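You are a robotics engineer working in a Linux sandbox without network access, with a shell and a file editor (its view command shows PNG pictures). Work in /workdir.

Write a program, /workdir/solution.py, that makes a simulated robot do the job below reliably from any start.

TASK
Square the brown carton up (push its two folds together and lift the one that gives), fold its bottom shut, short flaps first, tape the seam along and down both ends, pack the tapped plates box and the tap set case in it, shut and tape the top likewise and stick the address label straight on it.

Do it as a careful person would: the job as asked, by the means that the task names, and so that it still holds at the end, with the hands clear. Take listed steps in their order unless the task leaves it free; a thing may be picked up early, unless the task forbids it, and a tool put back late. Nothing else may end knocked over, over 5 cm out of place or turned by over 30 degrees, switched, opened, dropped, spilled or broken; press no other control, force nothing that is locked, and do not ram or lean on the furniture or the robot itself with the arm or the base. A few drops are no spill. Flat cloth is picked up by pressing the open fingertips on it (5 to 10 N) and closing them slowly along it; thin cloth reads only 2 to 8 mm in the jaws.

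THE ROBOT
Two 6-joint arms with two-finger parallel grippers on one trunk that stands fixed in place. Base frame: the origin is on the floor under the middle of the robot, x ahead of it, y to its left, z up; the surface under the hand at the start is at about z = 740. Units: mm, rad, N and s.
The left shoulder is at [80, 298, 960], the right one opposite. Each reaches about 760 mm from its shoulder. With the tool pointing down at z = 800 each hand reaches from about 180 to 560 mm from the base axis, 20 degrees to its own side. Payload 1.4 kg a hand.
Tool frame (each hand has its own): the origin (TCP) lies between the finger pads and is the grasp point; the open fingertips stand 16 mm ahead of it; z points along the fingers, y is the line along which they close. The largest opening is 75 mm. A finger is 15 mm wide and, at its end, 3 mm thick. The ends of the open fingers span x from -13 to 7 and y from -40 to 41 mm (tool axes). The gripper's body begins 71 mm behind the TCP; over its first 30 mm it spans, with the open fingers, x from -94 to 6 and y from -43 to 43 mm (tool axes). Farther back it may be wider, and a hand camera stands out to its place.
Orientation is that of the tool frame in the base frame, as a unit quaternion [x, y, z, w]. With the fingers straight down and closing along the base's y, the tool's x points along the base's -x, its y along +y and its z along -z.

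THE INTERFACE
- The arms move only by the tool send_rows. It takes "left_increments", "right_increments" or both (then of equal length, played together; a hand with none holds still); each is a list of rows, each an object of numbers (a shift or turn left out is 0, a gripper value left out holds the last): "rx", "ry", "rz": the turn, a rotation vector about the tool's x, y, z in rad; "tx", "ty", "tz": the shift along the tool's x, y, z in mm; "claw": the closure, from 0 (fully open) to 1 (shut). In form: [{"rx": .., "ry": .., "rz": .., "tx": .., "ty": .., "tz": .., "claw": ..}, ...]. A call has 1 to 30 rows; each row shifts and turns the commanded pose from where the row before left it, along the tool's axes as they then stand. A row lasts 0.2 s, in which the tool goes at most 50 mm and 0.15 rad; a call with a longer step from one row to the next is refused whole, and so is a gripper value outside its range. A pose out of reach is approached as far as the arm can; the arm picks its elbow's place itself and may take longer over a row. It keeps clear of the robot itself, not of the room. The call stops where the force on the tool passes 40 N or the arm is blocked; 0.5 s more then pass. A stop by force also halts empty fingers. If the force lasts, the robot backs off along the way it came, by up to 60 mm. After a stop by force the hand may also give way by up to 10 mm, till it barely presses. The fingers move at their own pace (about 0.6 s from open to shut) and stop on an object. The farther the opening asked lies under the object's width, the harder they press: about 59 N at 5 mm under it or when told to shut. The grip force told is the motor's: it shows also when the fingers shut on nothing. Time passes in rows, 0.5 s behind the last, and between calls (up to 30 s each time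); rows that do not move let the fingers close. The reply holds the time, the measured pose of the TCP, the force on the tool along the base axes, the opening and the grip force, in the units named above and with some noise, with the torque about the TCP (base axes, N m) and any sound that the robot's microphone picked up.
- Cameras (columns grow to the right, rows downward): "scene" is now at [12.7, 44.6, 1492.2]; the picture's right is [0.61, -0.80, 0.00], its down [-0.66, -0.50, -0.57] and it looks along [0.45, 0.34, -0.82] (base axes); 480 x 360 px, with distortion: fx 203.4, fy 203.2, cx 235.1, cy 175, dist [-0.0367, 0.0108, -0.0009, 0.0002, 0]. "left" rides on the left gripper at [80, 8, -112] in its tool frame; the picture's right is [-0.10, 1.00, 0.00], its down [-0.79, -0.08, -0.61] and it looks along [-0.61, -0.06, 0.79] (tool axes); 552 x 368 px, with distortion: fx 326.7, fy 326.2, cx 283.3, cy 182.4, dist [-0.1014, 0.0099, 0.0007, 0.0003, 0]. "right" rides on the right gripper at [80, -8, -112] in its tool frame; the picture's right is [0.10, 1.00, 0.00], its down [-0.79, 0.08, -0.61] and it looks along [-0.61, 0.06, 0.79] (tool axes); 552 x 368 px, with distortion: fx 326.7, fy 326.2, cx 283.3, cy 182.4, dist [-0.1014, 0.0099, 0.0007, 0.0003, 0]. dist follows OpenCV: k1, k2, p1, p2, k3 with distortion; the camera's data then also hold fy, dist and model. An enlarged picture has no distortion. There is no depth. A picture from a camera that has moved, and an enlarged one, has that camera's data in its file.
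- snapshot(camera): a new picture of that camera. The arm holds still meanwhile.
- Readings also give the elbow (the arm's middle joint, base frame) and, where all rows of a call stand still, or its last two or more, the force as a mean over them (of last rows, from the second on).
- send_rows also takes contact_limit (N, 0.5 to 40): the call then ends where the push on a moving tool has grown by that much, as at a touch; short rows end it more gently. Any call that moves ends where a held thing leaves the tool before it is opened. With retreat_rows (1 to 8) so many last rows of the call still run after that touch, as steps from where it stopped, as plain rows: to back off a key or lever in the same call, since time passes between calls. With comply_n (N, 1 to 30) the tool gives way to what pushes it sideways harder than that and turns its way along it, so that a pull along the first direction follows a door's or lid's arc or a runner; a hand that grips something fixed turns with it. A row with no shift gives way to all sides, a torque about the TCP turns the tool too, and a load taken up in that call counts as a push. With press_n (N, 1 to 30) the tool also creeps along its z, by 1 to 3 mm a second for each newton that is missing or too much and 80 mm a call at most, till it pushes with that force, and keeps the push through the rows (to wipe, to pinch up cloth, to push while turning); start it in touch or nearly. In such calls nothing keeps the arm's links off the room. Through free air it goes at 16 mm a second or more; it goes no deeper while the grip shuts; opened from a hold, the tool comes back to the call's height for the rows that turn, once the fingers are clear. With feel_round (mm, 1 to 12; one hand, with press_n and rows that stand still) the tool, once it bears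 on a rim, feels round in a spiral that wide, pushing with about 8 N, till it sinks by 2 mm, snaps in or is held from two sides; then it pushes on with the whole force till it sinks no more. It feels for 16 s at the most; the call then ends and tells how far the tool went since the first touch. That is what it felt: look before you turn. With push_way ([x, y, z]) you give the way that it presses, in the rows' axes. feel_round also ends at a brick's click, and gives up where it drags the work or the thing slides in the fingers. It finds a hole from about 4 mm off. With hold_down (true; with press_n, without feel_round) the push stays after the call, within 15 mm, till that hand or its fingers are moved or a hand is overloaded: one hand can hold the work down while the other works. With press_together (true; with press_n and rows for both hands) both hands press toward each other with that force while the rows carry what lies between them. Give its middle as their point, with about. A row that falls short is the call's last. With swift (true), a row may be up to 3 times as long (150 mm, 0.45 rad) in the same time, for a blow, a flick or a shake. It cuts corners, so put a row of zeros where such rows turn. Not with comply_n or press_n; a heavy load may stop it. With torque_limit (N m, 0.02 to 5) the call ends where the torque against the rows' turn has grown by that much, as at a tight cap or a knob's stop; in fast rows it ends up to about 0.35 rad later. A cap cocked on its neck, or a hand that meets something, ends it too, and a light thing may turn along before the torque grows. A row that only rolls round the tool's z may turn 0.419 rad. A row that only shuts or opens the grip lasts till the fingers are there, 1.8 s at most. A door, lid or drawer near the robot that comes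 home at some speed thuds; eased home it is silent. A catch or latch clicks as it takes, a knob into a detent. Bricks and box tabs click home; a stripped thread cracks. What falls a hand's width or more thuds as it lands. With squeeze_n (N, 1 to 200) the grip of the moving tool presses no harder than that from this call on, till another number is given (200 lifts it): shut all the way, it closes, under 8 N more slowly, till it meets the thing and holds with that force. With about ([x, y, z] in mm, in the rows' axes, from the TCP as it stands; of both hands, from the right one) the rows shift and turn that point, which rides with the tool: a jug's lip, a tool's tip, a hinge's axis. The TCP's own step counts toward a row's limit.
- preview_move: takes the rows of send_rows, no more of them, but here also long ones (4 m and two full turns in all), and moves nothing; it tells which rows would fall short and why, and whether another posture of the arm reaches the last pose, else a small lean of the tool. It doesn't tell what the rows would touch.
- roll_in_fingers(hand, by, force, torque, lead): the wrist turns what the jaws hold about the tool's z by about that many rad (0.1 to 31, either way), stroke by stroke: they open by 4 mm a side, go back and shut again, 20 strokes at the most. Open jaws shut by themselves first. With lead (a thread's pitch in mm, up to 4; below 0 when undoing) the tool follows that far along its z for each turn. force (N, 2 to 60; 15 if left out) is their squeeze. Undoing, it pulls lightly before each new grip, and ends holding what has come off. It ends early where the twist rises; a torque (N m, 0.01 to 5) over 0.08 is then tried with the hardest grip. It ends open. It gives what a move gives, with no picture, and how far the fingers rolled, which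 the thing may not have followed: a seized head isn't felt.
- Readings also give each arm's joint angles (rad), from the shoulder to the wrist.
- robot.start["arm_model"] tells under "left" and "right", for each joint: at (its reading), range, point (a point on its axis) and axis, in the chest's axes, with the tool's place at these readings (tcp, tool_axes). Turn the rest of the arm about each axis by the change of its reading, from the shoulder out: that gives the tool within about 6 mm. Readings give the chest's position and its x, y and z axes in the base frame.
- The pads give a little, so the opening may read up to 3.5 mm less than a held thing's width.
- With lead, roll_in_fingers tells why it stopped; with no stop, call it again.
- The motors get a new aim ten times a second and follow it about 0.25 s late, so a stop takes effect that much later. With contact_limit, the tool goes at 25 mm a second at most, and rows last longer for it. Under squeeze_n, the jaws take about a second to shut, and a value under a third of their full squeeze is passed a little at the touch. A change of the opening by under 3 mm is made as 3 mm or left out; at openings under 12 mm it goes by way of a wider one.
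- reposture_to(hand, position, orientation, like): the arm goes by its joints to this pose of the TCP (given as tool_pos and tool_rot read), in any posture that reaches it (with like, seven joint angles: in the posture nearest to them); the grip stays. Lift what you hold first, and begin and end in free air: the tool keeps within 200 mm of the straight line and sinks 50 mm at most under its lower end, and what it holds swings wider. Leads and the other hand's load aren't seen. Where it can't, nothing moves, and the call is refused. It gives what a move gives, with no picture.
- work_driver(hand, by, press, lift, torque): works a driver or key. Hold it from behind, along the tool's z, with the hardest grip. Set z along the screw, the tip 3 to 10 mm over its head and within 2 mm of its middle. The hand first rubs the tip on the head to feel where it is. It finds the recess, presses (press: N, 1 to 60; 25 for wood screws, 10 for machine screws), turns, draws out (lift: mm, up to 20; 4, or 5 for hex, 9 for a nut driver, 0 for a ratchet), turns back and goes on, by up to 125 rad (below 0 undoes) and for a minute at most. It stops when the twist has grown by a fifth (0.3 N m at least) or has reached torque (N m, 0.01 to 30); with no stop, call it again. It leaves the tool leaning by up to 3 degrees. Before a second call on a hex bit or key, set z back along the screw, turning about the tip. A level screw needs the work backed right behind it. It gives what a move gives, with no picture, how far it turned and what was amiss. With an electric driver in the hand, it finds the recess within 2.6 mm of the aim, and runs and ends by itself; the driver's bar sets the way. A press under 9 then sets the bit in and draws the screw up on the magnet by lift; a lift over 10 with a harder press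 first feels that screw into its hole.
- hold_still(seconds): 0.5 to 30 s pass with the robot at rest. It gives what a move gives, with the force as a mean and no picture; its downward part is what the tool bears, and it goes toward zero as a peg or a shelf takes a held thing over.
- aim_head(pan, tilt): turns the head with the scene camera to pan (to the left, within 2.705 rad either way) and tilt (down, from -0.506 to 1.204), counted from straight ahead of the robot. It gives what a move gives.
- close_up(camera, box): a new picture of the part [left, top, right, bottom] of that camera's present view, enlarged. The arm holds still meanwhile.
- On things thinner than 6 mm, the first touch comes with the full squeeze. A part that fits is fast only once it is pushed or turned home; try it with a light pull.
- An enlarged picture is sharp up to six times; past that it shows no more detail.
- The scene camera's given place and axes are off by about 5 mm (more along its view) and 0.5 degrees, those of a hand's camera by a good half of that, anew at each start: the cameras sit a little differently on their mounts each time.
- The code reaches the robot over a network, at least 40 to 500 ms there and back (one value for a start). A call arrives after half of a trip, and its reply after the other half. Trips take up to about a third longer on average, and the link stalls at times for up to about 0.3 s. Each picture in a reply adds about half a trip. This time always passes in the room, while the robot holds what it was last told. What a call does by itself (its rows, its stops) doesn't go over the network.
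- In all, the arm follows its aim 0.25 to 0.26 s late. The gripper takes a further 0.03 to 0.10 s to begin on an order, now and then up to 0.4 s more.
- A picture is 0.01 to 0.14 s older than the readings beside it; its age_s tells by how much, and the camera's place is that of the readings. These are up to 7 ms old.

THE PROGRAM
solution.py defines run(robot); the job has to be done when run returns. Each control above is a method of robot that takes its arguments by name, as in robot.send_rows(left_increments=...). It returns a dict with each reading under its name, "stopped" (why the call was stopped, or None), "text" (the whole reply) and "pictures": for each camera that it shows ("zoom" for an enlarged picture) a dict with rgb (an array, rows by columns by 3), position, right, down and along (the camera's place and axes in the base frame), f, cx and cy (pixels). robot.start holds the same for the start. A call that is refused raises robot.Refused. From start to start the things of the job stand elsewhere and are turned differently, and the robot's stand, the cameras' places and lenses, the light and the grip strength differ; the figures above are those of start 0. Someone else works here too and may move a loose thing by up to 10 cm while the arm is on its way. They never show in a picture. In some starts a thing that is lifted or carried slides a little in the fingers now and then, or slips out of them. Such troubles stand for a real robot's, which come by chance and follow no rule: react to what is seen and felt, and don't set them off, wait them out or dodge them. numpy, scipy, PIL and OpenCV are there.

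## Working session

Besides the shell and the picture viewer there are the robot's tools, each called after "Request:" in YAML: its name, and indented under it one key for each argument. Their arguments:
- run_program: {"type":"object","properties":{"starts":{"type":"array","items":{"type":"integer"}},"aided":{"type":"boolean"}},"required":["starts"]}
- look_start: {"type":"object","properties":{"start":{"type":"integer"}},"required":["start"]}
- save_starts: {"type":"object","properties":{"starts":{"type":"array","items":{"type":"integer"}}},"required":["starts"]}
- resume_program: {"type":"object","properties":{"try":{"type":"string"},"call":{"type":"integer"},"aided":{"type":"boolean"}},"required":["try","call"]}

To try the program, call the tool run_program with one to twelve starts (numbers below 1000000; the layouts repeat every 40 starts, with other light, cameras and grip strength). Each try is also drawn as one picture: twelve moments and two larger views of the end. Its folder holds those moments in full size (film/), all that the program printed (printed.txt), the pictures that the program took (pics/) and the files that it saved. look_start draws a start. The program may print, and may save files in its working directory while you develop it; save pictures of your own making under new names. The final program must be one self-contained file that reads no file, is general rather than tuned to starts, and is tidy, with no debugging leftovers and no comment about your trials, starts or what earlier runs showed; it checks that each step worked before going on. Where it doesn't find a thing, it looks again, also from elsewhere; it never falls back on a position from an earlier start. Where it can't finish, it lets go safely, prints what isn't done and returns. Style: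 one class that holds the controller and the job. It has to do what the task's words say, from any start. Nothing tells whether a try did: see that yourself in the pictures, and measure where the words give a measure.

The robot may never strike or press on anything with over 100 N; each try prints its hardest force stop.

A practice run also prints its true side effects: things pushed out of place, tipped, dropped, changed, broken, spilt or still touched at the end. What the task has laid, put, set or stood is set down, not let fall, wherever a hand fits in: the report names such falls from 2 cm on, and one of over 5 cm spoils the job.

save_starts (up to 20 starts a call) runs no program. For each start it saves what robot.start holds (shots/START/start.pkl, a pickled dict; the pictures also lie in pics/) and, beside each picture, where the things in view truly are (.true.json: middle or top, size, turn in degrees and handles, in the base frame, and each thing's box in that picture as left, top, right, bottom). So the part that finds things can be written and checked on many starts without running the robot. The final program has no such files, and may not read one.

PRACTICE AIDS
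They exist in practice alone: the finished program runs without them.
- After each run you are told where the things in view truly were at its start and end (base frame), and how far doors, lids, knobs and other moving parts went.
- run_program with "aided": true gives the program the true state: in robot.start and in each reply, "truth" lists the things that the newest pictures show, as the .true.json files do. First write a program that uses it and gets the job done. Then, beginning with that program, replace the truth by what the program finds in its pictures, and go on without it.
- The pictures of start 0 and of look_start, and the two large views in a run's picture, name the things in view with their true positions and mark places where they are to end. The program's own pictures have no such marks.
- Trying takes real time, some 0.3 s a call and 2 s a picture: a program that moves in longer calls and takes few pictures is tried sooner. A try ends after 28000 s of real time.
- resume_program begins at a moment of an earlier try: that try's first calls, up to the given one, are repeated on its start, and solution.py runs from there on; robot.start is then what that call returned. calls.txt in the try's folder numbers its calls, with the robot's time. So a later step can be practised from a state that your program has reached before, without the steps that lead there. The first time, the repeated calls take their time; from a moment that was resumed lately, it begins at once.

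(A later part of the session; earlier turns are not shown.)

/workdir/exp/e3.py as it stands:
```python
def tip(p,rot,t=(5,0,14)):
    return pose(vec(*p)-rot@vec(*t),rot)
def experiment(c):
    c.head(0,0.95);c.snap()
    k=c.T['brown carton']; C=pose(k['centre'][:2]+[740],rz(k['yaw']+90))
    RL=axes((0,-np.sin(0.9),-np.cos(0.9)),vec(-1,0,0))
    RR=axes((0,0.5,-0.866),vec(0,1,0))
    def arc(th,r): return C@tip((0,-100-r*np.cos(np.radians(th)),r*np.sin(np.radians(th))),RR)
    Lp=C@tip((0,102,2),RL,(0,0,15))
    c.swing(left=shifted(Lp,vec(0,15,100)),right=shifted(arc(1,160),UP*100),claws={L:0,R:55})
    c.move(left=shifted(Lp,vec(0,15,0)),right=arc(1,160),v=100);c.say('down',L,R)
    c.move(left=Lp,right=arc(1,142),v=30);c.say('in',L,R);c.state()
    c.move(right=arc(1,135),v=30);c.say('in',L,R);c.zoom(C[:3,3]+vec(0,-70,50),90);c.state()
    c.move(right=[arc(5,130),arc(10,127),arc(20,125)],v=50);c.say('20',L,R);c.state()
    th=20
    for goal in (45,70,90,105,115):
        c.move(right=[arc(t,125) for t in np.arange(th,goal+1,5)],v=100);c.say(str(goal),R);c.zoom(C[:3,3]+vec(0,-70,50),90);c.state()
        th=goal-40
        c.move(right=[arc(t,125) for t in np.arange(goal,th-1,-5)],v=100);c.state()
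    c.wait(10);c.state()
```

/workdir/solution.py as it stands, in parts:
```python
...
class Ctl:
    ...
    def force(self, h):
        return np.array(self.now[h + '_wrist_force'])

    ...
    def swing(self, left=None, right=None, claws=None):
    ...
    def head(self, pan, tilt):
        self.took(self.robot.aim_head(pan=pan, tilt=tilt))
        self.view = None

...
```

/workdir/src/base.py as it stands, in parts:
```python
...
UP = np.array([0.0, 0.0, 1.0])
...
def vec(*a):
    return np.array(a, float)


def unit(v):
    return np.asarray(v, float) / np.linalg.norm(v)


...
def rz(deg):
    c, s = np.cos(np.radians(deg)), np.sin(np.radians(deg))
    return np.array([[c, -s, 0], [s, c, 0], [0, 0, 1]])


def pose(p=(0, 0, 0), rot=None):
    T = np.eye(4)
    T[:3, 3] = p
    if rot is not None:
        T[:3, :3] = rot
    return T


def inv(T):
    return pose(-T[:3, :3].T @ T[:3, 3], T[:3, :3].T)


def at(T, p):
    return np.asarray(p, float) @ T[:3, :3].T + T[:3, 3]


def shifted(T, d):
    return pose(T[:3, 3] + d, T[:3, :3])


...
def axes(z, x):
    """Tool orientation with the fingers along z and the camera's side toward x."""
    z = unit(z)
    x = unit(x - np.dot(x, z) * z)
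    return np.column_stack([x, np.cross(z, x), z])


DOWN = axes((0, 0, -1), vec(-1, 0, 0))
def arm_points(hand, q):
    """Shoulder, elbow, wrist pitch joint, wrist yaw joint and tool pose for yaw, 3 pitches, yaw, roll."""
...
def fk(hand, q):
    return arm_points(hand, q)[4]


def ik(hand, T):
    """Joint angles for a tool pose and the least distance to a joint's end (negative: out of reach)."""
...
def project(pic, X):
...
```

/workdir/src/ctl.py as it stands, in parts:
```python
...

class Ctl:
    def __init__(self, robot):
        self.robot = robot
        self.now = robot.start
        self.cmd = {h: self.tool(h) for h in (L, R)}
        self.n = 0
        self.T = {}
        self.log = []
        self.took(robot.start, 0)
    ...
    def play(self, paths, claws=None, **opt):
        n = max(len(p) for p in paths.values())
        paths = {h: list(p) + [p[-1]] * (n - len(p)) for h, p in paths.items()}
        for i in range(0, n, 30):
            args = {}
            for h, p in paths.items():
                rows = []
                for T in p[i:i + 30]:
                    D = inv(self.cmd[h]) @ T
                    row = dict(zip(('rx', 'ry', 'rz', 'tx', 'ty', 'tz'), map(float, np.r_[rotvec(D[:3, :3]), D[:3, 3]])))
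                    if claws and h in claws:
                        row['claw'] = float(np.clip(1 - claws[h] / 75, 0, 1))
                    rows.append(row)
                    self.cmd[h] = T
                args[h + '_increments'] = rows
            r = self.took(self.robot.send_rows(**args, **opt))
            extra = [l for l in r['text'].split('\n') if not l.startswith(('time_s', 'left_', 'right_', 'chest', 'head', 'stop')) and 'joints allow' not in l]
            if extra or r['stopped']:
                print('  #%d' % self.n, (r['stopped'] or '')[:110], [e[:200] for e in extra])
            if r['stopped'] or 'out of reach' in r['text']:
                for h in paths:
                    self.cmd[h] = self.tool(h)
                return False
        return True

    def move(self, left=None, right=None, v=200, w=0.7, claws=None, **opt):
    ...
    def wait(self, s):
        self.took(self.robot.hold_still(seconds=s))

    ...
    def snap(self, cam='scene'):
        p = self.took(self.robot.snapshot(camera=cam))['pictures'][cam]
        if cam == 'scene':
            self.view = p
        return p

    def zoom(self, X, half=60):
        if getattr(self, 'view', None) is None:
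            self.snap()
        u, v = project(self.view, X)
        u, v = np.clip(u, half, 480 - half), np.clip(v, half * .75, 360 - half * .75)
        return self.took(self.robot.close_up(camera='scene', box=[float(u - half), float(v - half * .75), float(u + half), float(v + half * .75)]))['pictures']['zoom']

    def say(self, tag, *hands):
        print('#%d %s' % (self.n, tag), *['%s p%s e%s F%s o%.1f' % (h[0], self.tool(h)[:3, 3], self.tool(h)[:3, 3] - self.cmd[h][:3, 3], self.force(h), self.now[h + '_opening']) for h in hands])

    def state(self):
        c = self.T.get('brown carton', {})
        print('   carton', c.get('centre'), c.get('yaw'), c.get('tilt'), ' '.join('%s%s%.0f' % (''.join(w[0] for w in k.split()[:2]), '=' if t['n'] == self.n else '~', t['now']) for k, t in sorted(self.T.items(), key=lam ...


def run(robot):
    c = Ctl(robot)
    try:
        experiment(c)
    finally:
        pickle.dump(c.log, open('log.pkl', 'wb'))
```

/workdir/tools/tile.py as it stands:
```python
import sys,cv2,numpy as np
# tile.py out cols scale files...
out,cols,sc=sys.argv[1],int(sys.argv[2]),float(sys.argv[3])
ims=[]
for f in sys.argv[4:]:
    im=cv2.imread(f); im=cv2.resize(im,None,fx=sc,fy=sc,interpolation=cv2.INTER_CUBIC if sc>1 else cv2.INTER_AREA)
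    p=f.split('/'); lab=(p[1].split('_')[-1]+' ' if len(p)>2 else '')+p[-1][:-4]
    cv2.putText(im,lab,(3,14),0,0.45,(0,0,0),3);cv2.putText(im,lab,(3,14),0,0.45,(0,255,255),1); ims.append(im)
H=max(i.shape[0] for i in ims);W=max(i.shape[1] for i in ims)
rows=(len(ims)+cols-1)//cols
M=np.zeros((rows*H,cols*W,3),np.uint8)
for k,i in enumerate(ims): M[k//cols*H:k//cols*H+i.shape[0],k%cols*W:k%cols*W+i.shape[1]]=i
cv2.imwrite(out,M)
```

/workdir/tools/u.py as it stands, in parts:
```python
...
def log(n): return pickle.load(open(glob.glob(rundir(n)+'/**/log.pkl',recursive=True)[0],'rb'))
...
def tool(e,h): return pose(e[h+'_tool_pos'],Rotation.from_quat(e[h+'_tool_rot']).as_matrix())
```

View /workdir/view/a.png

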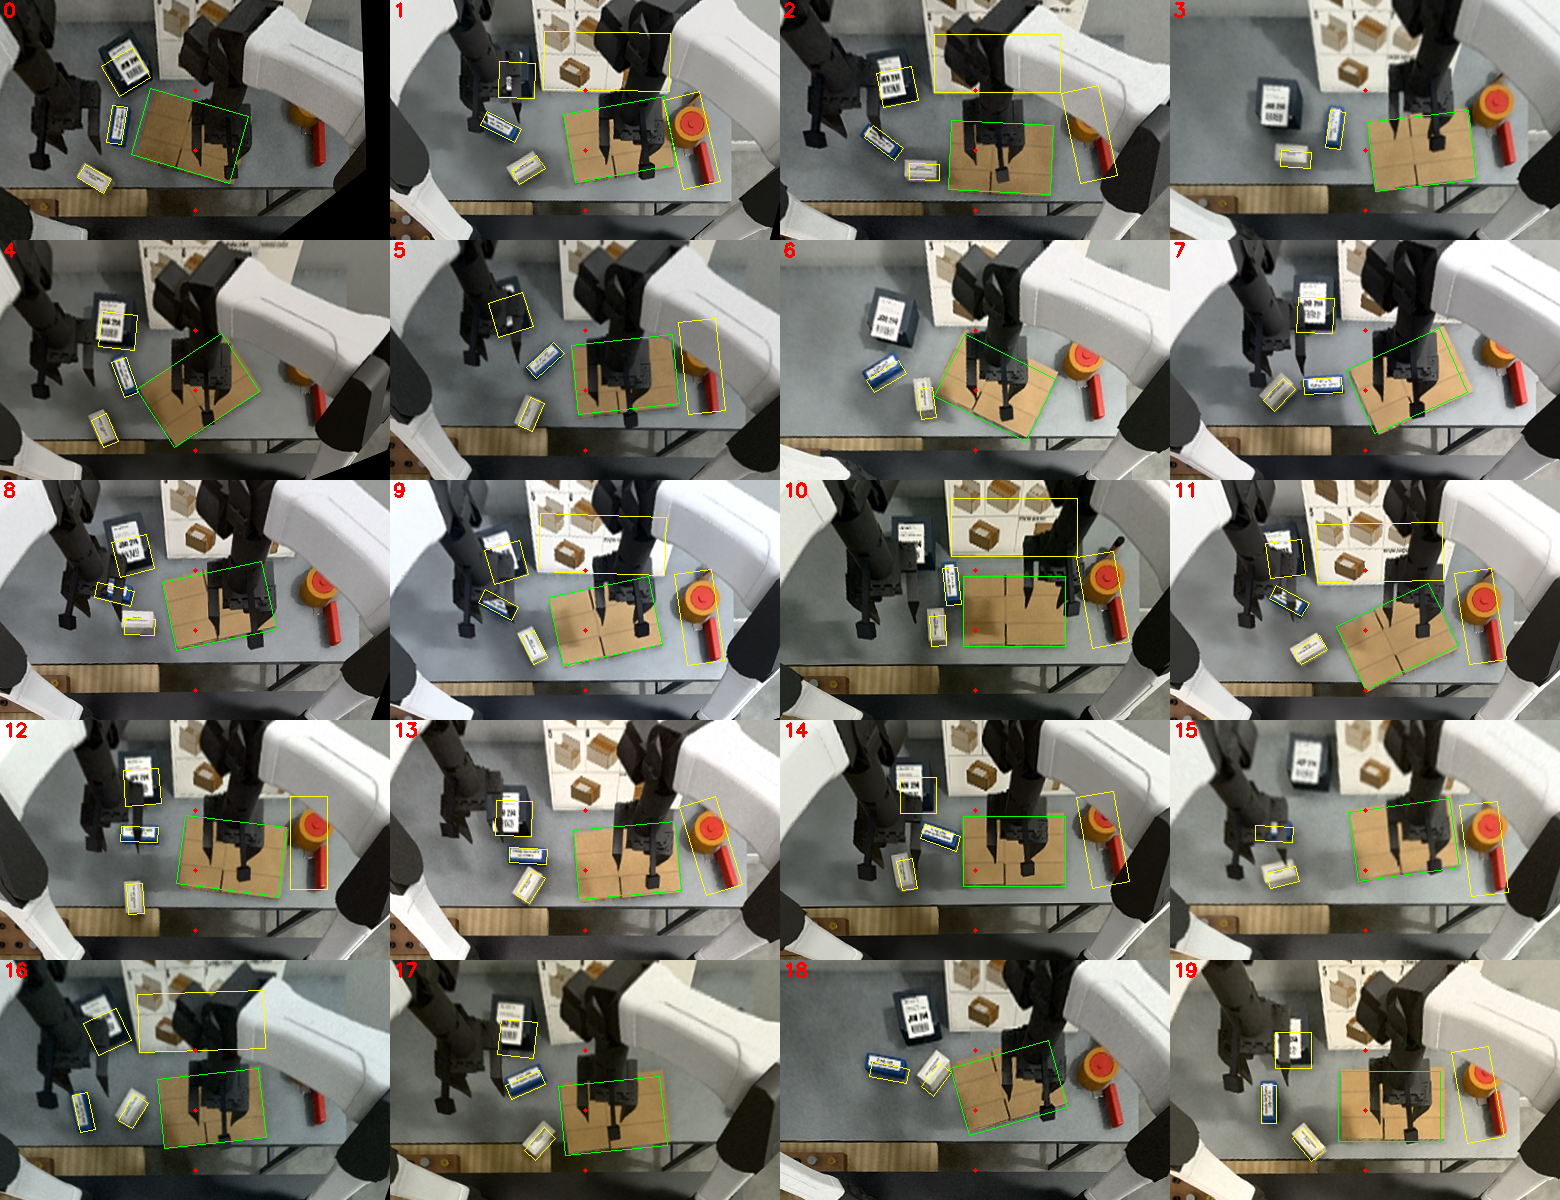

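```bash
cd /workdir
python3 - <<'EOF'
s=open('/workdir/src/ctl.py').read()
s=s.replace("                return False\n","                if 'contact_limit' not in opt and not getattr(self, 'tolerant', False):\n                    raise Stop()\n                return False\n")
s=s.replace("class Ctl:","class Stop(Exception):\n    pass\n\n\ndef tip(p, rot, t=(0, 0, 15)):\n    return pose(vec(*p) - rot @ vec(*t), rot)\n\n\nclass Ctl:")
s=s.replace("    finally:","    except Stop:\n        c.say('STOPPED', L, R); c.state(); c.snap()\n    finally:")
open('/workdir/src/ctl.py','w').write(s)
s=open('/workdir/exp/e3.py').read()
s=s[s.index('def experiment'):].replace("RR=axes((0,0.5,-0.866),vec(0,1,0))","RR=axes((0,0.15,-1),vec(-1,0,0))").replace("R:55","R:0").replace("arc(1,160)","arc(1,155)").replace("(0,-100-r","(-15,-100-r").replace("(0,102,2)","(-15,102,1)")
open('/workdir/exp/e3.py','w').write(s)
EOF
./mk exp/e3.py
```

```text
(no output)
```

Request:
run_program:
  starts: [19]
  aided: true

```text
start 19: the program ran to its end; ended at 52 s after 24 calls; force stops 0; side effects: carton right is still touched; carton left is still touched; picture: runs/009_start19/film.png
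truly, at the start (base frame, mm): brown carton middle [412.0, -10.0, 742.0], turned -90.0 degrees; tapped plates box middle [283.0, 189.0, 762.0], turned 40.0 degrees; brown carton inside top [372.0, -10.0, 813.0], turned -90.0 degrees; tap set case middle [418.0, 320.0, 754.0], turned 0.0 degrees; address label middle [572.0, 240.0, 815.0], turned -90.0 degrees; brown carton front bottom flap middle [331.0, -10.0, 742.0], turned to 0.0 degrees (shut 90.0, open 0.0); brown carton back bottom flap middle [331.0, -150.0, 751.0], turned to 0.0 degrees (shut 90.0, open 0.0); brown carton left bottom flap middle [335.0, 20.0, 748.0], turned to 0.0 degrees (shut 90.0, open 0.0); brown carton left wall middle [412.0, 20.0, 748.0], turned to 2.0 degrees (shut 90.0, open 0.0); brown carton back wall middle [412.0, -150.0, 751.0], turned to 178.0 degrees (shut 90.0, open 0.0); brown carton left top flap middle [489.0, 20.0, 748.0], turned to 0.0 degrees (shut 90.0, open 0.0); brown carton front top flap middle [493.0, -10.0, 742.0], turned to 0.0 degrees (shut 90.0, open 0.0); brown carton back top flap middle [493.0, -150.0, 751.0], turned to 0.0 degrees (shut 90.0, open 0.0); label feeder middle [598.0, 240.0, 777.0], turned -90.0 degrees; red tape gun middle [451.0, -376.0, 769.0], turned 10.0 degrees; thick washer middle [103.0, 501.0, 774.0], turned 0.0 degrees
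truly, at the end (base frame, mm): brown carton middle [409.0, -9.0, 743.0], turned -89.0 degrees; tapped plates box middle [283.0, 189.0, 762.0], turned 40.0 degrees; brown carton inside top [370.0, -10.0, 815.0], turned -89.0 degrees; tap set case middle [418.0, 320.0, 754.0], turned 0.0 degrees; address label middle [572.0, 240.0, 815.0], turned -90.0 degrees; brown carton right wall middle [411.0, -126.0, 812.0], turned to 77.8 degrees (shut 90.0, open 0.0); brown carton left wall middle [408.0, 78.0, 814.0], turned to 77.8 degrees (shut 90.0, open 0.0); brown carton right bottom flap middle [334.0, -127.0, 812.0], turned to -0.0 degrees (shut 90.0, open 0.0); brown carton left bottom flap middle [331.0, 77.0, 814.0], turned to 0.0 degrees (shut 90.0, open 0.0); brown carton left top flap middle [486.0, 78.0, 813.0], turned to 1.0 degrees (shut 90.0, open 0.0); brown carton back wall middle [411.0, -39.0, 883.0], turned to 102.2 degrees (shut 90.0, open 0.0); brown carton right top flap middle [489.0, -124.0, 811.0], turned to -0.0 degrees (shut 90.0, open 0.0); brown carton back bottom flap middle [329.0, -40.0, 884.0], turned to 0.0 degrees (shut 90.0, open 0.0); brown carton front bottom flap middle [328.0, -10.0, 743.0], turned to 0.2 degrees (shut 90.0, open 0.0); brown carton front top flap middle [490.0, -8.0, 742.0], turned to 0.4 degrees (shut 90.0, open 0.0); brown carton back top flap middle [492.0, -38.0, 882.0], turned to 0.0 degrees (shut 90.0, open 0.0)
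truly, parts that move: brown carton front bottom flap turns from 90 (shut) to 0 (open) degrees: 0 at the start, 0 to 0.2 on the way, 0.2 at the end; brown carton back bottom flap turns from 90 (shut) to 0 (open) degrees: 0 at the start, 0 to 0 on the way, 0 at the end; brown carton left bottom flap turns from 90 (shut) to 0 (open) degrees: 0 at the start, 0 to 0 on the way, 0 at the end; brown carton left wall turns from 90 (shut) to 0 (open) degrees: 2 at the start, 2 to 115 on the way, 77.8 at the end; brown carton back wall turns from 90 (shut) to 0 (open) degrees: 178 at the start, 65 to 178 on the way, 102.2 at the end; brown carton left top flap turns from 90 (shut) to 0 (open) degrees: 0 at the start, 0 to 1 on the way, 1 at the end; brown carton front top flap turns from 90 (shut) to 0 (open) degrees: 0 at the start, 0 to 0.4 on the way, 0.4 at the end; brown carton back top flap turns from 90 (shut) to 0 (open) degrees: 0 at the start, 0 to 0 on the way, 0 at the end
#4 down l p[396.  117.9 757.8] e[-1.  -0.8  7.5] F[-1.9  5.3  7. ] o0.0 r p[ 397.3 -268.8  760. ] e[ 0.3 -1.6  2.5] F[-0.5  0.2  0.4] o0.0
#5 in l p[396.5 105.2 758. ] e[-0.5  1.5  7.7] F[-0.6 10.  11.7] o0.0 r p[ 397.2 -255.8  759. ] e[ 0.2 -1.6  1.7] F[-0.3 -0.6  0.4] o0.0
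   carton [412.0, -10.0, 742.0] -90.0 0 bb=0 fb=0 lb=0 bt=0 ft=0 lt=0 bw=178 lw=2
#6 in l p[396.6 104.8 758.1] e[-0.4  1.1  7.8] F[-0.5  6.9  8. ] o0.0 r p[ 397.2 -250.   758. ] e[ 0.2 -2.8  0.8] F[ 0.7 -2.3  0. ] o0.0
   carton [412.0, -8.0, 742.0] -90.0 0 bb=0 fb=0 lb=0 bt=0 ft=0 lt=0 bw=178 lw=2
#8 20 l p[396.6 104.9 758. ] e[-0.4  1.2  7.7] F[-0.5 10.3  9.4] o0.0 r p[ 396.9 -244.8  794.7] e[ -0.1 -15.1  -2.9] F[ 0.3 -6.1  0.4] o0.0
   carton [412.0, -7.0, 752.0] -90.0 6 bb=0 fb=-0 lb=0 bt=0 ft=-0 lt=0 bw=178 lw=2
#9 45 r p[ 393.3 -232.4  840.3] e[ -3.7 -31.8  -2.9] F[ -0.2 -11.8   2.1] o0.0
   carton [409.0, -4.0, 766.0] -90.0 14 bb=0 fb=-0 lb=0 bt=0 ft=-0 lt=0 bw=178 lw=2
   carton [410.0, -7.0, 744.0] -90.0 1 bb=0 fb=-0 lb=0 bt=0 ft=-0 lt=0 bw=178 lw=2
#12 70 r p[ 391.5 -181.9  873.3] e[ -5.5 -26.9   1. ] F[ 0.1 -7.4  8.6] o0.0
   carton [408.0, -8.0, 742.0] -90.0 0 bb=0 fb=0 lb=0 rb=-0 bt=0 ft=0 lt=0 bw=122 lw=58 rw=58
   carton [407.0, -8.0, 742.0] -90.0 0 bb=0 fb=0 lb=0 rb=-0 bt=0 ft=0 lt=0 bw=153 lw=27 rw=27
#15 90 r p[ 394.1 -121.   879.7] e[-2.9 -8.8 -0.1] F[-1.5 -2.   1.4] o0.0
   carton [407.0, -8.0, 743.0] -89.0 1 bb=0 fb=0 lb=0 rb=-0 bt=0 ft=0 lt=0 bw=92 lw=88 rw=88
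   carton [407.0, -8.0, 742.0] -88.0 0 bb=0 fb=0 lb=0 rb=-0 bt=0 ft=0 lt=0 bw=124 lw=56 rw=56
#18 105 r p[396.2 -84.9 874.8] e[-0.8 -5.  -0.8] F[-2.1 -2.6  0.4] o0.0
   carton [410.0, -9.0, 743.0] -88.0 1 bb=0 fb=0 lb=0 rb=-0 bt=0 ft=0 lt=0 bw=76 lw=104 rw=104
   carton [409.0, -9.0, 742.0] -89.0 0 bb=0 fb=0 lb=0 rb=-0 bt=0 ft=0 lt=0 bw=111 lw=69 rw=69
#21 115 r p[395.  -64.2 868.6] e[-2.  -4.8  0.5] F[-1.1 -1.9  0.7] o0.0
   carton [410.0, -9.0, 744.0] -89.0 1 bb=0 fb=0 lb=0 rb=-0 bt=0 ft=0 lt=1 rt=-0 bw=65 lw=115 rw=115
   carton [409.0, -9.0, 743.0] -89.0 0 bb=0 fb=0 lb=0 rb=-0 bt=0 ft=0 lt=1 rt=-0 bw=102 lw=78 rw=78
   carton [409.0, -9.0, 743.0] -89.0 0 bb=0 fb=0 lb=0 rb=-0 bt=0 ft=0 lt=1 rt=-0 bw=102 lw=78 rw=78
```

```bash
cd /workdir && cat > exp/e4.py <<'EOF'
def experiment(c):
    C=pose((412,-10,740))
    RR=axes((0,0.15,-1),vec(-1,0,0))
    def arc(th,r): return C@tip((-15,-100-r*np.cos(np.radians(th)),r*np.sin(np.radians(th))),RR)
    th=78
    for goal in (0,125,135):
        if goal:
            c.move(right=[arc(t,125) for t in np.arange(th,goal+1,5)],v=100);c.say(str(goal),R,L);c.zoom(C[:3,3]+vec(0,-70,50),90);c.state()
            c.wait(5)
            th=goal
        for t2 in (85,65,45):
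            if t2<th:
                c.move(right=[arc(t,125) for t in np.arange(th,t2-1,-5)],v=100);c.say('back %d'%t2,R);c.state();th=t2
    c.wait(10);c.state()
EOF
./mk exp/e4.py
```

```text
(no output)
```

Request:
resume_program:
  try: "009_start19"
  call: 24
  aided: true

```text
start 19: the program ran to its end; ended at 100 s after 16 calls; force stops 0; side effects: none; picture: runs/010_start19/film.png
truly, at the start (base frame, mm): brown carton middle [412.0, -10.0, 742.0], turned -90.0 degrees; tapped plates box middle [283.0, 189.0, 762.0], turned 40.0 degrees; brown carton inside top [372.0, -10.0, 813.0], turned -90.0 degrees; tap set case middle [418.0, 320.0, 754.0], turned 0.0 degrees; address label middle [572.0, 240.0, 815.0], turned -90.0 degrees; brown carton front bottom flap middle [331.0, -10.0, 742.0], turned to 0.0 degrees (shut 90.0, open 0.0); brown carton back bottom flap middle [331.0, -150.0, 751.0], turned to 0.0 degrees (shut 90.0, open 0.0); brown carton left bottom flap middle [335.0, 20.0, 748.0], turned to 0.0 degrees (shut 90.0, open 0.0); brown carton left wall middle [412.0, 20.0, 748.0], turned to 2.0 degrees (shut 90.0, open 0.0); brown carton back wall middle [412.0, -150.0, 751.0], turned to 178.0 degrees (shut 90.0, open 0.0); brown carton left top flap middle [489.0, 20.0, 748.0], turned to 0.0 degrees (shut 90.0, open 0.0); brown carton front top flap middle [493.0, -10.0, 742.0], turned to 0.0 degrees (shut 90.0, open 0.0); brown carton back top flap middle [493.0, -150.0, 751.0], turned to 0.0 degrees (shut 90.0, open 0.0); label feeder middle [598.0, 240.0, 777.0], turned -90.0 degrees; red tape gun middle [451.0, -376.0, 769.0], turned 10.0 degrees; thick washer middle [103.0, 501.0, 774.0], turned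 0.0 degrees
truly, at the end (base frame, mm): brown carton middle [404.0, -14.0, 742.0], turned -91.0 degrees; tapped plates box middle [283.0, 189.0, 762.0], turned 40.0 degrees; brown carton inside top [365.0, -13.0, 813.0], turned -91.0 degrees; tap set case middle [418.0, 320.0, 754.0], turned 0.0 degrees; address label middle [572.0, 240.0, 815.0], turned -90.0 degrees; brown carton left wall middle [406.0, 91.0, 814.0], turned to 91.9 degrees (shut 90.0, open 0.0); brown carton right wall middle [403.0, -113.0, 814.0], turned to 91.9 degrees (shut 90.0, open 0.0); brown carton left bottom flap middle [329.0, 92.0, 814.0], turned to 0.0 degrees (shut 90.0, open 0.0); brown carton left top flap middle [484.0, 88.0, 814.0], turned to 1.4 degrees (shut 90.0, open 0.0); brown carton right bottom flap middle [325.0, -112.0, 814.0], turned to -0.0 degrees (shut 90.0, open 0.0); brown carton right top flap middle [480.0, -114.0, 814.0], turned to -0.0 degrees (shut 90.0, open 0.0); brown carton front bottom flap middle [323.0, -12.0, 742.0], turned to 0.2 degrees (shut 90.0, open 0.0); brown carton front top flap middle [486.0, -15.0, 742.0], turned to 0.4 degrees (shut 90.0, open 0.0); brown carton back wall middle [405.0, -9.0, 885.0], turned to 88.1 degrees (shut 90.0, open 0.0); brown carton back bottom flap middle [323.0, -7.0, 885.0], turned to 0.0 degrees (shut 90.0, open 0.0); brown carton back top flap middle [486.0, -10.0, 885.0], turned to -0.1 degrees (shut 90.0, open 0.0)
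truly, parts that move: brown carton front bottom flap turns from 90 (shut) to 0 (open) degrees: 0 at the start, 0 to 0.2 on the way, 0.2 at the end; brown carton back bottom flap turns from 90 (shut) to 0 (open) degrees: 0 at the start, 0 to 0 on the way, 0 at the end; brown carton left bottom flap turns from 90 (shut) to 0 (open) degrees: 0 at the start, 0 to 0 on the way, 0 at the end; brown carton left wall turns from 90 (shut) to 0 (open) degrees: 2 at the start, 2 to 135 on the way, 91.9 at the end; brown carton back wall turns from 90 (shut) to 0 (open) degrees: 178 at the start, 45 to 178 on the way, 88.1 at the end; brown carton left top flap turns from 90 (shut) to 0 (open) degrees: 0 at the start, 0 to 3 on the way, 1.4 at the end; brown carton front top flap turns from 90 (shut) to 0 (open) degrees: 0 at the start, 0 to 0.4 on the way, 0.4 at the end; brown carton back top flap turns from 90 (shut) to 0 (open) degrees: 0 at the start, -0.1 to 0 on the way, -0.1 at the end
#1 back 65 r p[ 396.6 -158.2  869.7] e[-0.4  0.9 -1. ] F[ 0.5  0.2 -0.6] o0.0
   carton [409.0, -9.0, 742.0] -89.0 0 bb=0 fb=0 lb=0 bt=0 ft=0 lt=1 bw=107 lw=73
#2 back 45 r p[ 398.1 -199.8  843.9] e[1.1 0.8 0.7] F[-0.6  0.3  0.5] o0.0
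   carton [409.0, -9.0, 742.0] -89.0 0 bb=0 fb=0 lb=0 bt=0 ft=0 lt=1 bw=122 lw=58
#3 125 r p[391.3 -53.2 856.6] e[ -5.7 -12.7  -0.6] F[-1.4 -4.9  0.4] o0.0 l p[396.3 104.2 758. ] e[ 0.  -0.1  0. ] F[0.  7.2 7.4] o0.0
   carton [407.0, -23.0, 748.0] -90.0 3 bb=0 fb=0 lb=0 rb=-0 bt=-0 ft=0 lt=3 rt=-0 bw=50 lw=130 rw=130
#7 back 85 r p[ 397.2 -121.5  878.8] e[ 0.2  1.6 -0.6] F[1.6 0.  0.3] o0.0
   carton [407.0, -12.0, 742.0] -90.0 0 bb=0 fb=0 lb=0 rb=-0 bt=-0 ft=0 lt=1 rt=-0 bw=91 lw=89 rw=89
#8 back 65 r p[ 397.8 -163.8  867. ] e[ 0.8  1.3 -1.1] F[1.  0.3 0. ] o0.0
   carton [407.0, -12.0, 742.0] -90.0 0 bb=0 fb=0 lb=0 rb=-0 bt=-0 ft=0 lt=1 rt=-0 bw=96 lw=84 rw=84
#9 back 45 r p[ 398.5 -199.6  844. ] e[1.5 1.  0.8] F[0.5 0.  0.5] o0.0
   carton [407.0, -12.0, 742.0] -90.0 0 bb=0 fb=0 lb=0 rb=-0 bt~-0 ft=0 lt=1 rt=-0 bw=96 lw=84 rw=84
#10 135 r p[391.6 -47.9 851.4] e[ -5.4 -24.1   8.2] F[ 2.3 -9.2 15.3] o0.0 l p[396.4 104.  758. ] e[ 0.1 -0.3  0. ] F[0.1 8.5 5.8] o0.0
   carton [404.0, -28.0, 749.0] -91.0 4 bb=0 fb=0 lb=0 rb=-0 bt=-0 ft=0 lt=3 rt=-0 bw=45 lw=135 rw=135
#13 back 85 r p[ 396.7 -121.8  877.3] e[-0.3  1.3 -2.1] F[ 1.6  0.1 -0.2] o0.0
   carton [404.0, -14.0, 742.0] -91.0 0 bb=0 fb=0 lb=0 rb=-0 bt=-0 ft=0 lt=1 rt=-0 bw=88 lw=92 rw=92
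#14 back 65 r p[ 396.7 -164.3  867.1] e[-0.3  0.8 -1. ] F[ 1.6 -0.2  0. ] o0.0
   carton [404.0, -14.0, 742.0] -91.0 0 bb=0 fb=0 lb=0 rb=-0 bt=-0 ft=0 lt=1 rt=-0 bw=88 lw=92 rw=92
#15 back 45 r p[ 397.2 -199.4  843.8] e[0.2 1.2 0.6] F[ 0.3 -0.3 -0.5] o0.0
   carton [404.0, -14.0, 742.0] -91.0 0 bb=0 fb=0 lb=0 rb=-0 bt=-0 ft=0 lt=1 rt=-0 bw=88 lw=92 rw=92
   carton [404.0, -14.0, 742.0] -91.0 0 bb=0 fb=0 lb=0 rb=-0 bt=-0 ft=0 lt=1 rt=-0 bw=88 lw=92 rw=92
```

```bash
cd /workdir && ls runs; python3 tools/tile.py view/b.png 3 1 $(ls runs/009_start19/pics/*zoom.png | head -4) runs/010*/pics/*zoom.png
```

```text
002_start0
003_start19
004_start19
005_start19
006_start19
007_start19
008_start19
009_start19
010_start19
```

View /workdir/view/b.png

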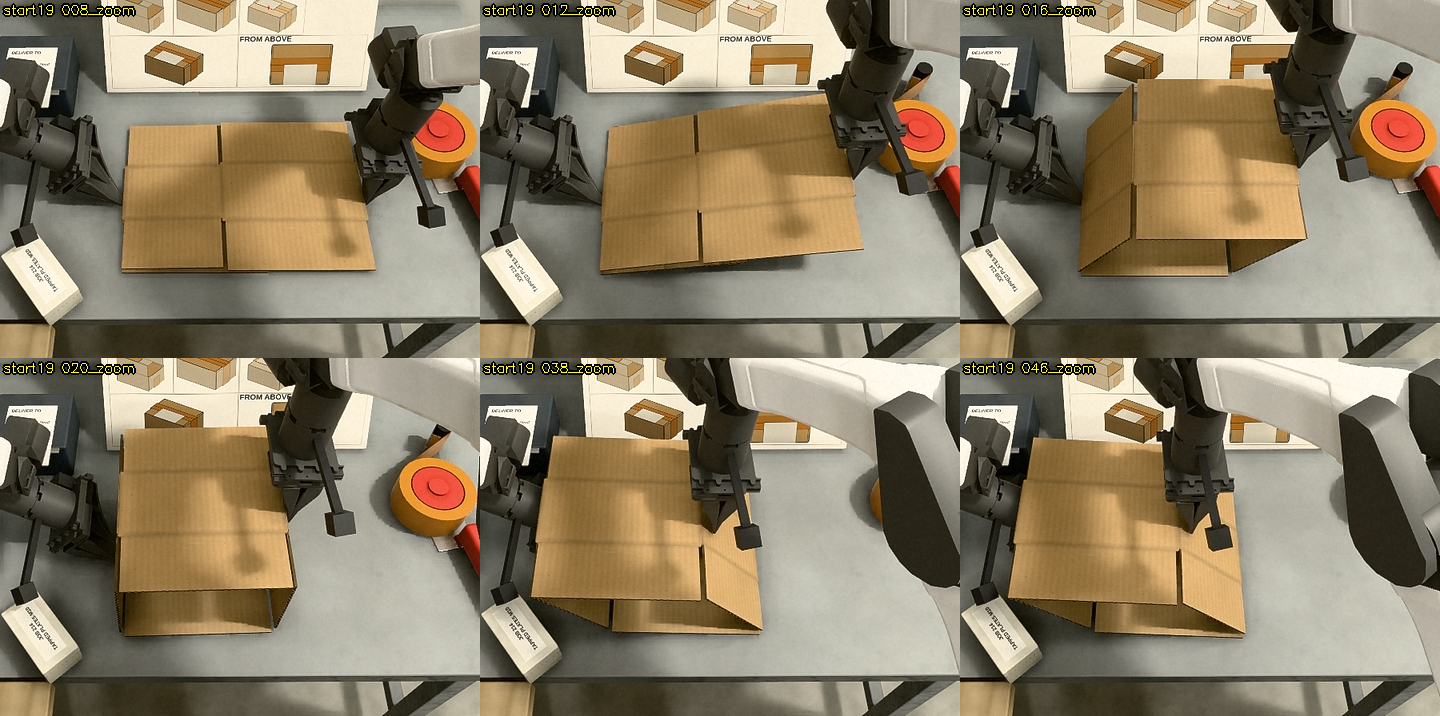

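```bash
cd /workdir
python3 - <<'EOF'
exec(open('/workdir/tools/u.py').read())
from scipy.optimize import least_squares
import itertools
for s in range(20):
    d=pickle.load(open(f'shots/{s}/start.pkl','rb'))
    out=str(s)
    for cam in ('scene','left','right'):
        p=d['pictures'][cam]; th=json.load(open(f'shots/{s}/pics/000_{cam}.true.json'))['things']
        yaw=[t for t in th if t['name'].endswith('inside')][0]['yaw']
        obs=[]
        for t in th:
            if 'box' not in t: continue
            n=t['name']
            if n in('tapped plates box','tap set case'): sz,y=t['size'],t['yaw']
            elif n.endswith('back wall'): sz,y=(200,91,4),yaw
            elif n.endswith('left wall'): sz,y=(140,84,8),yaw
            elif 'back' in n and 'flap' in n: sz,y=(196,70,4),yaw
            else: continue
            b=t['box']
            if b[0]<0 or b[1]<0 or b[2]>p['rgb'].shape[1] or b[3]>p['rgb'].shape[0]: continue
            obs.append((np.array(list(itertools.product((-.5,.5),repeat=3)))*sz@rz(y).T+t['centre'],np.array(b)))
        def f(x):
            M=Rotation.from_rotvec(np.radians(x[:3])).as_matrix()
            q=dict(p,right=M@p['right'],down=M@p['down'],along=M@p['along'],position=p['position']+x[3:])
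            return np.concatenate([np.r_[project(q,P).min(0),project(q,P).max(0)]-b for P,b in obs]+[x[3:]/4])
        r=least_squares(f,np.zeros(6),loss='cauchy')
        out+=' | %s n%d %s m%.1f'%(cam[0],len(obs),r.x,np.median(abs(r.fun)))
    print(out)
EOF
```

```text
0 | s n5 [ 0.9 -0.7  0.3 -0.4 -0.2  0.5] m0.4 | l n5 [ -0.4  -1.5  -1.3 -13.9   3.3   2.5] m0.6 | r n5 [-1.3  3.2 -0.5  2.5 -3.9  9.3] m0.9
1 | s n6 [-0.5 -0.4  0.3 -0.7 -0.1  1.5] m0.3 | l n2 [ 1.  -1.9  1.1 -0.9 -4.5  2.7] m0.5 | r n6 [-0.3  2.   0.1  1.1 -2.7 -4. ] m0.7
2 | s n6 [-0.1 -0.5  0.1  0.5 -0.5 -1.6] m0.4 | l n3 [ 0.  -0.5 -0.1 -0.3 -1.5 -0.8] m0.4 | r n4 [ -2.3  -0.2   2.   -1.  -11.6   3. ] m0.5
3 | s n6 [-0.1 -0.  -0.1 -1.   0.2  2.1] m0.4 | l n0 [0. 0. 0. 0. 0. 0.] m0.0 | r n4 [ 0.6 -0.2  1.5 -0.2 -0.9 -0.9] m0.6
4 | s n6 [ 0.4 -0.  -0.1 -1.3  0.   1.7] m0.4 | l n3 [ 2.7  0.5 -0.4  0.2 -4.2  0.9] m0.4 | r n5 [ 1.9 -0.3 -0.3 -0.  -1.  -5.1] m0.6
5 | s n6 [-0.5 -0.8  0.4 -0.6 -0.2  2. ] m0.4 | l n2 [ 1.3  1.2 -1.2 -0.5 -0.8  0.2] m0.4 | r n6 [-1.4 -1.2  2.3 -2.  -0.3 -2.9] m0.5
6 | s n6 [-0.   0.7 -0.1 -0.1 -0.3 -0.6] m0.3 | l n1 [-9.4  4.4 12.  -0.1  0.1  0.1] m0.0 | r n4 [ 0.5  0.1  0.8  0.4 -1.4 -1.7] m0.4
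7 | s n6 [ 0.7 -0.3  0.2  1.   0.1 -6.5] m0.5 | l n2 [-0.8 -1.1  1.2  0.9  0.3 -2.8] m0.2 | r n5 [-1.7  0.6  0.6  2.6 -3.3 -0.5] m0.8
8 | s n5 [ 0.1  0.2 -0.3 -1.1 -0.1  1.7] m0.4 | l n4 [ 0.5 -0.1 -6.8 -0.9  9.   3.8] m0.6 | r n6 [-3.3  1.9  1.6  7.5 -7.5  1.1] m0.6
9 | s n6 [ 0.  -0.3 -0.1 -0.4  0.1  1.1] m0.3 | l n2 [ 1.4 -3.1 -0.5 -2.2 -9.2  1.6] m0.4 | r n6 [ 1.8 -1.2  4.  -4.2 -2.7 -0.3] m0.7
10 | s n6 [ 0.1 -0.  -0.2 -0.5 -0.2  0.2] m0.2 | l n4 [ 0.9 -0.3  2.8 -0.8 -3.   2.6] m0.5 | r n5 [ 2.3 -1.  -0.  -7.7 -1.7 -2.1] m1.2
11 | s n6 [-0.2 -0.8  0.4  0.5 -0.1 -1.1] m0.4 | l n1 [ 3.5  2.  -1.9 -0.2 -0.   0.3] m0.1 | r n2 [-1.8  1.3 -2.4  3.5 -0.2 -0.9] m0.4
12 | s n6 [ 0.1 -0.7  0.6  0.5 -0.3 -1.5] m0.5 | l n2 [ 2.8  3.3  0.4  0.3 -0.5 -0. ] m0.1 | r n5 [  1.6  -5.2  -0.2 -27.    0.7 -11.1] m0.5
13 | s n6 [-0.1 -0.5 -0.1 -0.9  0.2  3.6] m0.3 | l n1 [-0.5  3.4  2.3 -0.7  0.3  1.2] m0.3 | r n4 [ 1.  -2.  -2.7 -4.5  2.  -1.6] m0.4
14 | s n6 [ 0.2 -0.1 -0.7 -0.2  0.   0.3] m0.2 | l n4 [ 2.3  2.  -2.  -1.3  1.8 15.2] m0.4 | r n5 [  0.1  -1.4  -0.6 -13.5  -1.   -0.4] m0.6
15 | s n6 [ 0.3  0.2 -0.3 -0.6  0.2  0.6] m0.4 | l n3 [ 0.7 -0.1 -2.2 -0.3  1.2  2.2] m0.3 | r n4 [-4.2  1.3  1.9  0.7 -1.   0.3] m0.7
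16 | s n6 [ 0.2 -0.3 -0.2  0.7 -0.4 -2.1] m0.5 | l n4 [ 1.4 -0.3 -2.7 -0.2 -1.5  0.7] m0.6 | r n5 [-0.8 -1.5 -1.4 -2.2  1.6 -2.1] m0.5
17 | s n6 [ 0.6  0.5 -0.1  0.1  0.1 -0. ] m0.2 | l n2 [-0.8 -2.7 -1.3 -0.5 -1.2 -0.1] m0.3 | r n6 [-0.3  0.  -1.7  1.1 -0.1 -2.9] m0.8
18 | s n6 [-0.4  0.6  0.2 -0.9 -0.1  1.2] m0.4 | l n1 [ 1.1 -3.8 -1.  -0.1  0.1  0.1] m0.0 | r n5 [-1.  -2.3  2.  -1.3  2.  -0.1] m0.5
19 | s n6 [ 0.8 -0.  -0.1  0.  -0.1 -0.2] m0.3 | l n2 [ 3.4 -0.3 -0.3 -0.4 -6.   0.7] m0.4 | r n4 [-1.  -1.3  1.  -7.1 -2.9  1.7] m0.7
```

```bash
cd /workdir && cat >> src/base.py <<'EOF'


STIFFNESS = np.array([80.0, 80.0, 80.0, 10.0, 10.0, 10.0]) * 1000


def joint_torques(hand, q, point, force):
    """Joint torques (N mm) with which the arm puts a force on the world at a point."""
    shoulder, elbow, pitch, yaw, T = arm_points(hand, q)
    side = vec(-np.sin(q[0]), np.cos(q[0]), 0)
    joints = [(vec(60, 300 if hand == L else -300, 960), UP), (shoulder, side), (elbow, side), (pitch, side),
              (yaw, np.cross(unit(yaw - pitch), side)), (yaw, T[:3, 2])]
    return np.array([axis @ np.cross(point - origin, force) for origin, axis in joints])
EOF
python3 - <<'EOF'
exec(open('/workdir/tools/u.py').read())
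D=[];Tq=[]
for n in (6,7,9):
    for e in log(n):
        if 'left_tool_pos' not in e or e['stopped']: continue
        if n==6 and e['n']>35: continue
        for h in (L,R):
            T=tool(e,h);q=ik(h,T)[0];qc=ik(h,e['cmd'][h])[0]
            F=np.array(e[h+'_wrist_force']);M=np.array(e[h+'_ft_torque'])*1000
            t=joint_torques(h,q,T[:3,3],F)
            for i in range(3):
                a,b=np.eye(3)[(i+1)%3],np.eye(3)[(i+2)%3]
                t+=M[i]*(joint_torques(h,q,a,b)-joint_torques(h,q,a*0,b))
            D.append(q-qc);Tq.append(t/1000)
D=np.array(D);Tq=np.array(Tq)
for j in range(6):
    k=np.argsort(-abs(D[:,j]))[:7]
    print(j,' '.join('%.1fdeg:%.2f(%.0f)'%(np.degrees(D[i,j]),Tq[i,j],Tq[i,j]/D[i,j]) for i in k))
EOF
```

```text
0 -0.9deg:-4.00(252) 0.6deg:3.39(308) 0.6deg:3.30(304) 0.6deg:3.15(294) 0.6deg:3.41(328) 0.6deg:2.26(223) 0.6deg:3.24(331)
1 -0.9deg:-7.13(445) 0.9deg:1.72(113) -0.8deg:-2.84(212) -0.8deg:-2.78(207) -0.8deg:-2.44(182) -0.8deg:-3.01(224) -0.8deg:-2.41(180)
2 1.5deg:1.15(45) 0.8deg:0.21(14) -0.8deg:-3.88(296) -0.7deg:-2.94(230) 0.7deg:0.35(29) -0.7deg:1.58(-135) -0.6deg:-0.13(12)
3 3.3deg:0.77(13) 3.2deg:0.88(16) 2.1deg:0.65(17) 2.1deg:0.73(20) 1.5deg:0.20(8) 1.3deg:0.59(26) 1.1deg:0.41(22)
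4 -8.0deg:-2.02(14) -6.9deg:-1.21(10) -4.0deg:-0.82(12) -3.9deg:-1.02(15) -3.5deg:-0.65(11) -1.8deg:-0.60(20) -1.8deg:-0.49(16)
5 -2.6deg:-0.44(9) -1.8deg:-0.28(9) -1.2deg:-0.20(9) -0.7deg:-0.10(8) -0.7deg:-0.14(13) -0.6deg:-0.18(16) -0.6deg:-0.16(16)
```

```bash
cd /workdir && sed -i 's/^STIFFNESS = .*/STIFFNESS = np.array([250.0, 250.0, 250.0, 14.0, 13.0, 9.0]) * 1000/' src/base.py
cat > exp/gun.py <<'EOF'
def gun_grip(beta,u=35):
    b=np.radians(beta)
    return pose((u-235,33,-3),axes((np.sin(b),0,-np.cos(b)),vec(-np.cos(b),0,-np.sin(b))))
def gun_pose(p,a,d=vec(-1,0,0)):
    a=np.radians(a);u=-(d*np.cos(a)+UP*np.sin(a));v=-d*np.sin(a)+UP*np.cos(a)
    return pose(p,np.column_stack([u,v,np.cross(u,v)]))
def loaded(h,T,*loads):
    q=ik(h,T)[0]
    return fk(h,q+sum(joint_torques(h,q,p,np.array(f,float)) for p,f in loads)/STIFFNESS)
def gun_cmd(G,grip,F=(0,0,0)):
    return loaded(R,G@grip,(at(G,(-110,48,0)),(0,0,4)),(G[:3,3],F))
def take_gun(c,grip):
    c.move(right=pose((300,-350,950),DOWN),claws={R:75})
    g=c.T['red tape gun'];G=pose(g['handles'][0],rz(g['yaw']))@pose((235,-33,0))
    c.swing(right=shifted(G@grip,UP*70));c.move(right=G@grip,v=100);c.grip(R,0);c.say('grip',R)
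    c.move(right=gun_cmd(shifted(G,UP*150),grip));gun_say(c,grip,'lifted')
def gun_say(c,grip,tag):
    G=c.tool(R)@inv(grip);g=c.T['red tape gun']
    print('#%d %s roller'%(c.n,tag),G[:3,3],'F',c.force(R),'M',c.now['right_ft_torque'],'o',c.now['right_opening'],*(('dC',g['centre']-at(G,(93.4-235,50,0)),'dH',g['handles'][0]-at(G,(-235,33,0))) if g['n']==c.n else ()))
    return G
EOF
cat > exp/e5.py <<'EOF'
def experiment(c):
    c.head(0,0.95);c.snap()
    grip=gun_grip(40)
    RL=axes((0,-1,-1.2),UP)
    c.swing(left=tip((412,30,830),RL));c.move(left=loaded(L,tip((412,30,752),RL),(vec(412,30,750),(0,0,-10))),v=80)
    take_gun(c,grip)
    g=lambda x,z,a,F=(0,0,0):gun_cmd(gun_pose((x,-130,z),a),grip,F)
    def look(tag):
        G=gun_say(c,grip,tag);c.zoom(G[:3,3],40)
    c.swing(right=g(470,880,90));c.move(right=g(500,790,90));look('above')
    c.move(right=[g(500,766,90),g(500,765,90,(0,0,-6))],v=30);look('press')
    c.move(right=g(440,765,90,(0,0,-6)),v=40);look('roll')
    c.move(right=g(380,765,90,(0,0,-6)),v=40);look('roll')
    c.move(right=g(370,765,120,(0,0,-3)),v=40);look('tilt')
    for k in range(1,5):
        c.move(right=g(370-8*k,765+8*k,120),v=40);look('pull')
    c.move(right=g(300,900,120),v=40);look('away');c.zoom(vec(420,-130,750),60);c.snap(L)
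    print([(k,v) for k,v in c.T.items() if 'tape' in k and 'gun' not in k])
EOF
./mk exp/gun.py exp/e5.py; python3 - <<'EOF'
exec(open('/workdir/solution.py').read())
for beta in (0,20,40,55):
  for yaw in (0,-30):
    grip=gun_grip(beta);d=rz(yaw)@vec(-1,0,0)
    print(beta,yaw,[round(np.degrees(ik(R,gun_pose(vec(410,-40,top+z)+d*s,a,d)@grip)[1])) for top in (838,905) for s,z,a in ((-112,-50,125),(-112,-50,100),(-100,12,90),(0,12,70),(100,12,50),(112,-50,20),(112,-50,60))])
EOF
```

```text
0 0 [-27, -52, -62, -42, -22, -73, -32, -27, -52, -62, -42, -22, -47, -32]
0 -30 [-27, -52, -62, -42, -22, -29, -32, -27, -52, -62, -42, -22, -10, -32]
20 0 [-57, 0, -1, -5, -7, -95, -11, -63, -14, -1, -5, -7, -35, -11]
20 -30 [-55, -42, -38, -33, -27, -6, -35, -55, -42, -38, -33, -27, 2, -35]
40 0 [-89, -26, 4, 3, -7, -75, -9, -96, -37, -23, 3, -7, -9, -9]
40 -30 [-18, -22, -24, -32, -41, -27, -45, -18, -22, -24, -32, -41, -27, -45]
55 0 [-109, -39, -20, 2, -14, -24, -14, -118, -53, -38, 2, -14, -24, -14]
55 -30 [-35, -16, -19, -34, -57, -42, -56, -44, -16, -19, -34, -57, -42, -56]
```

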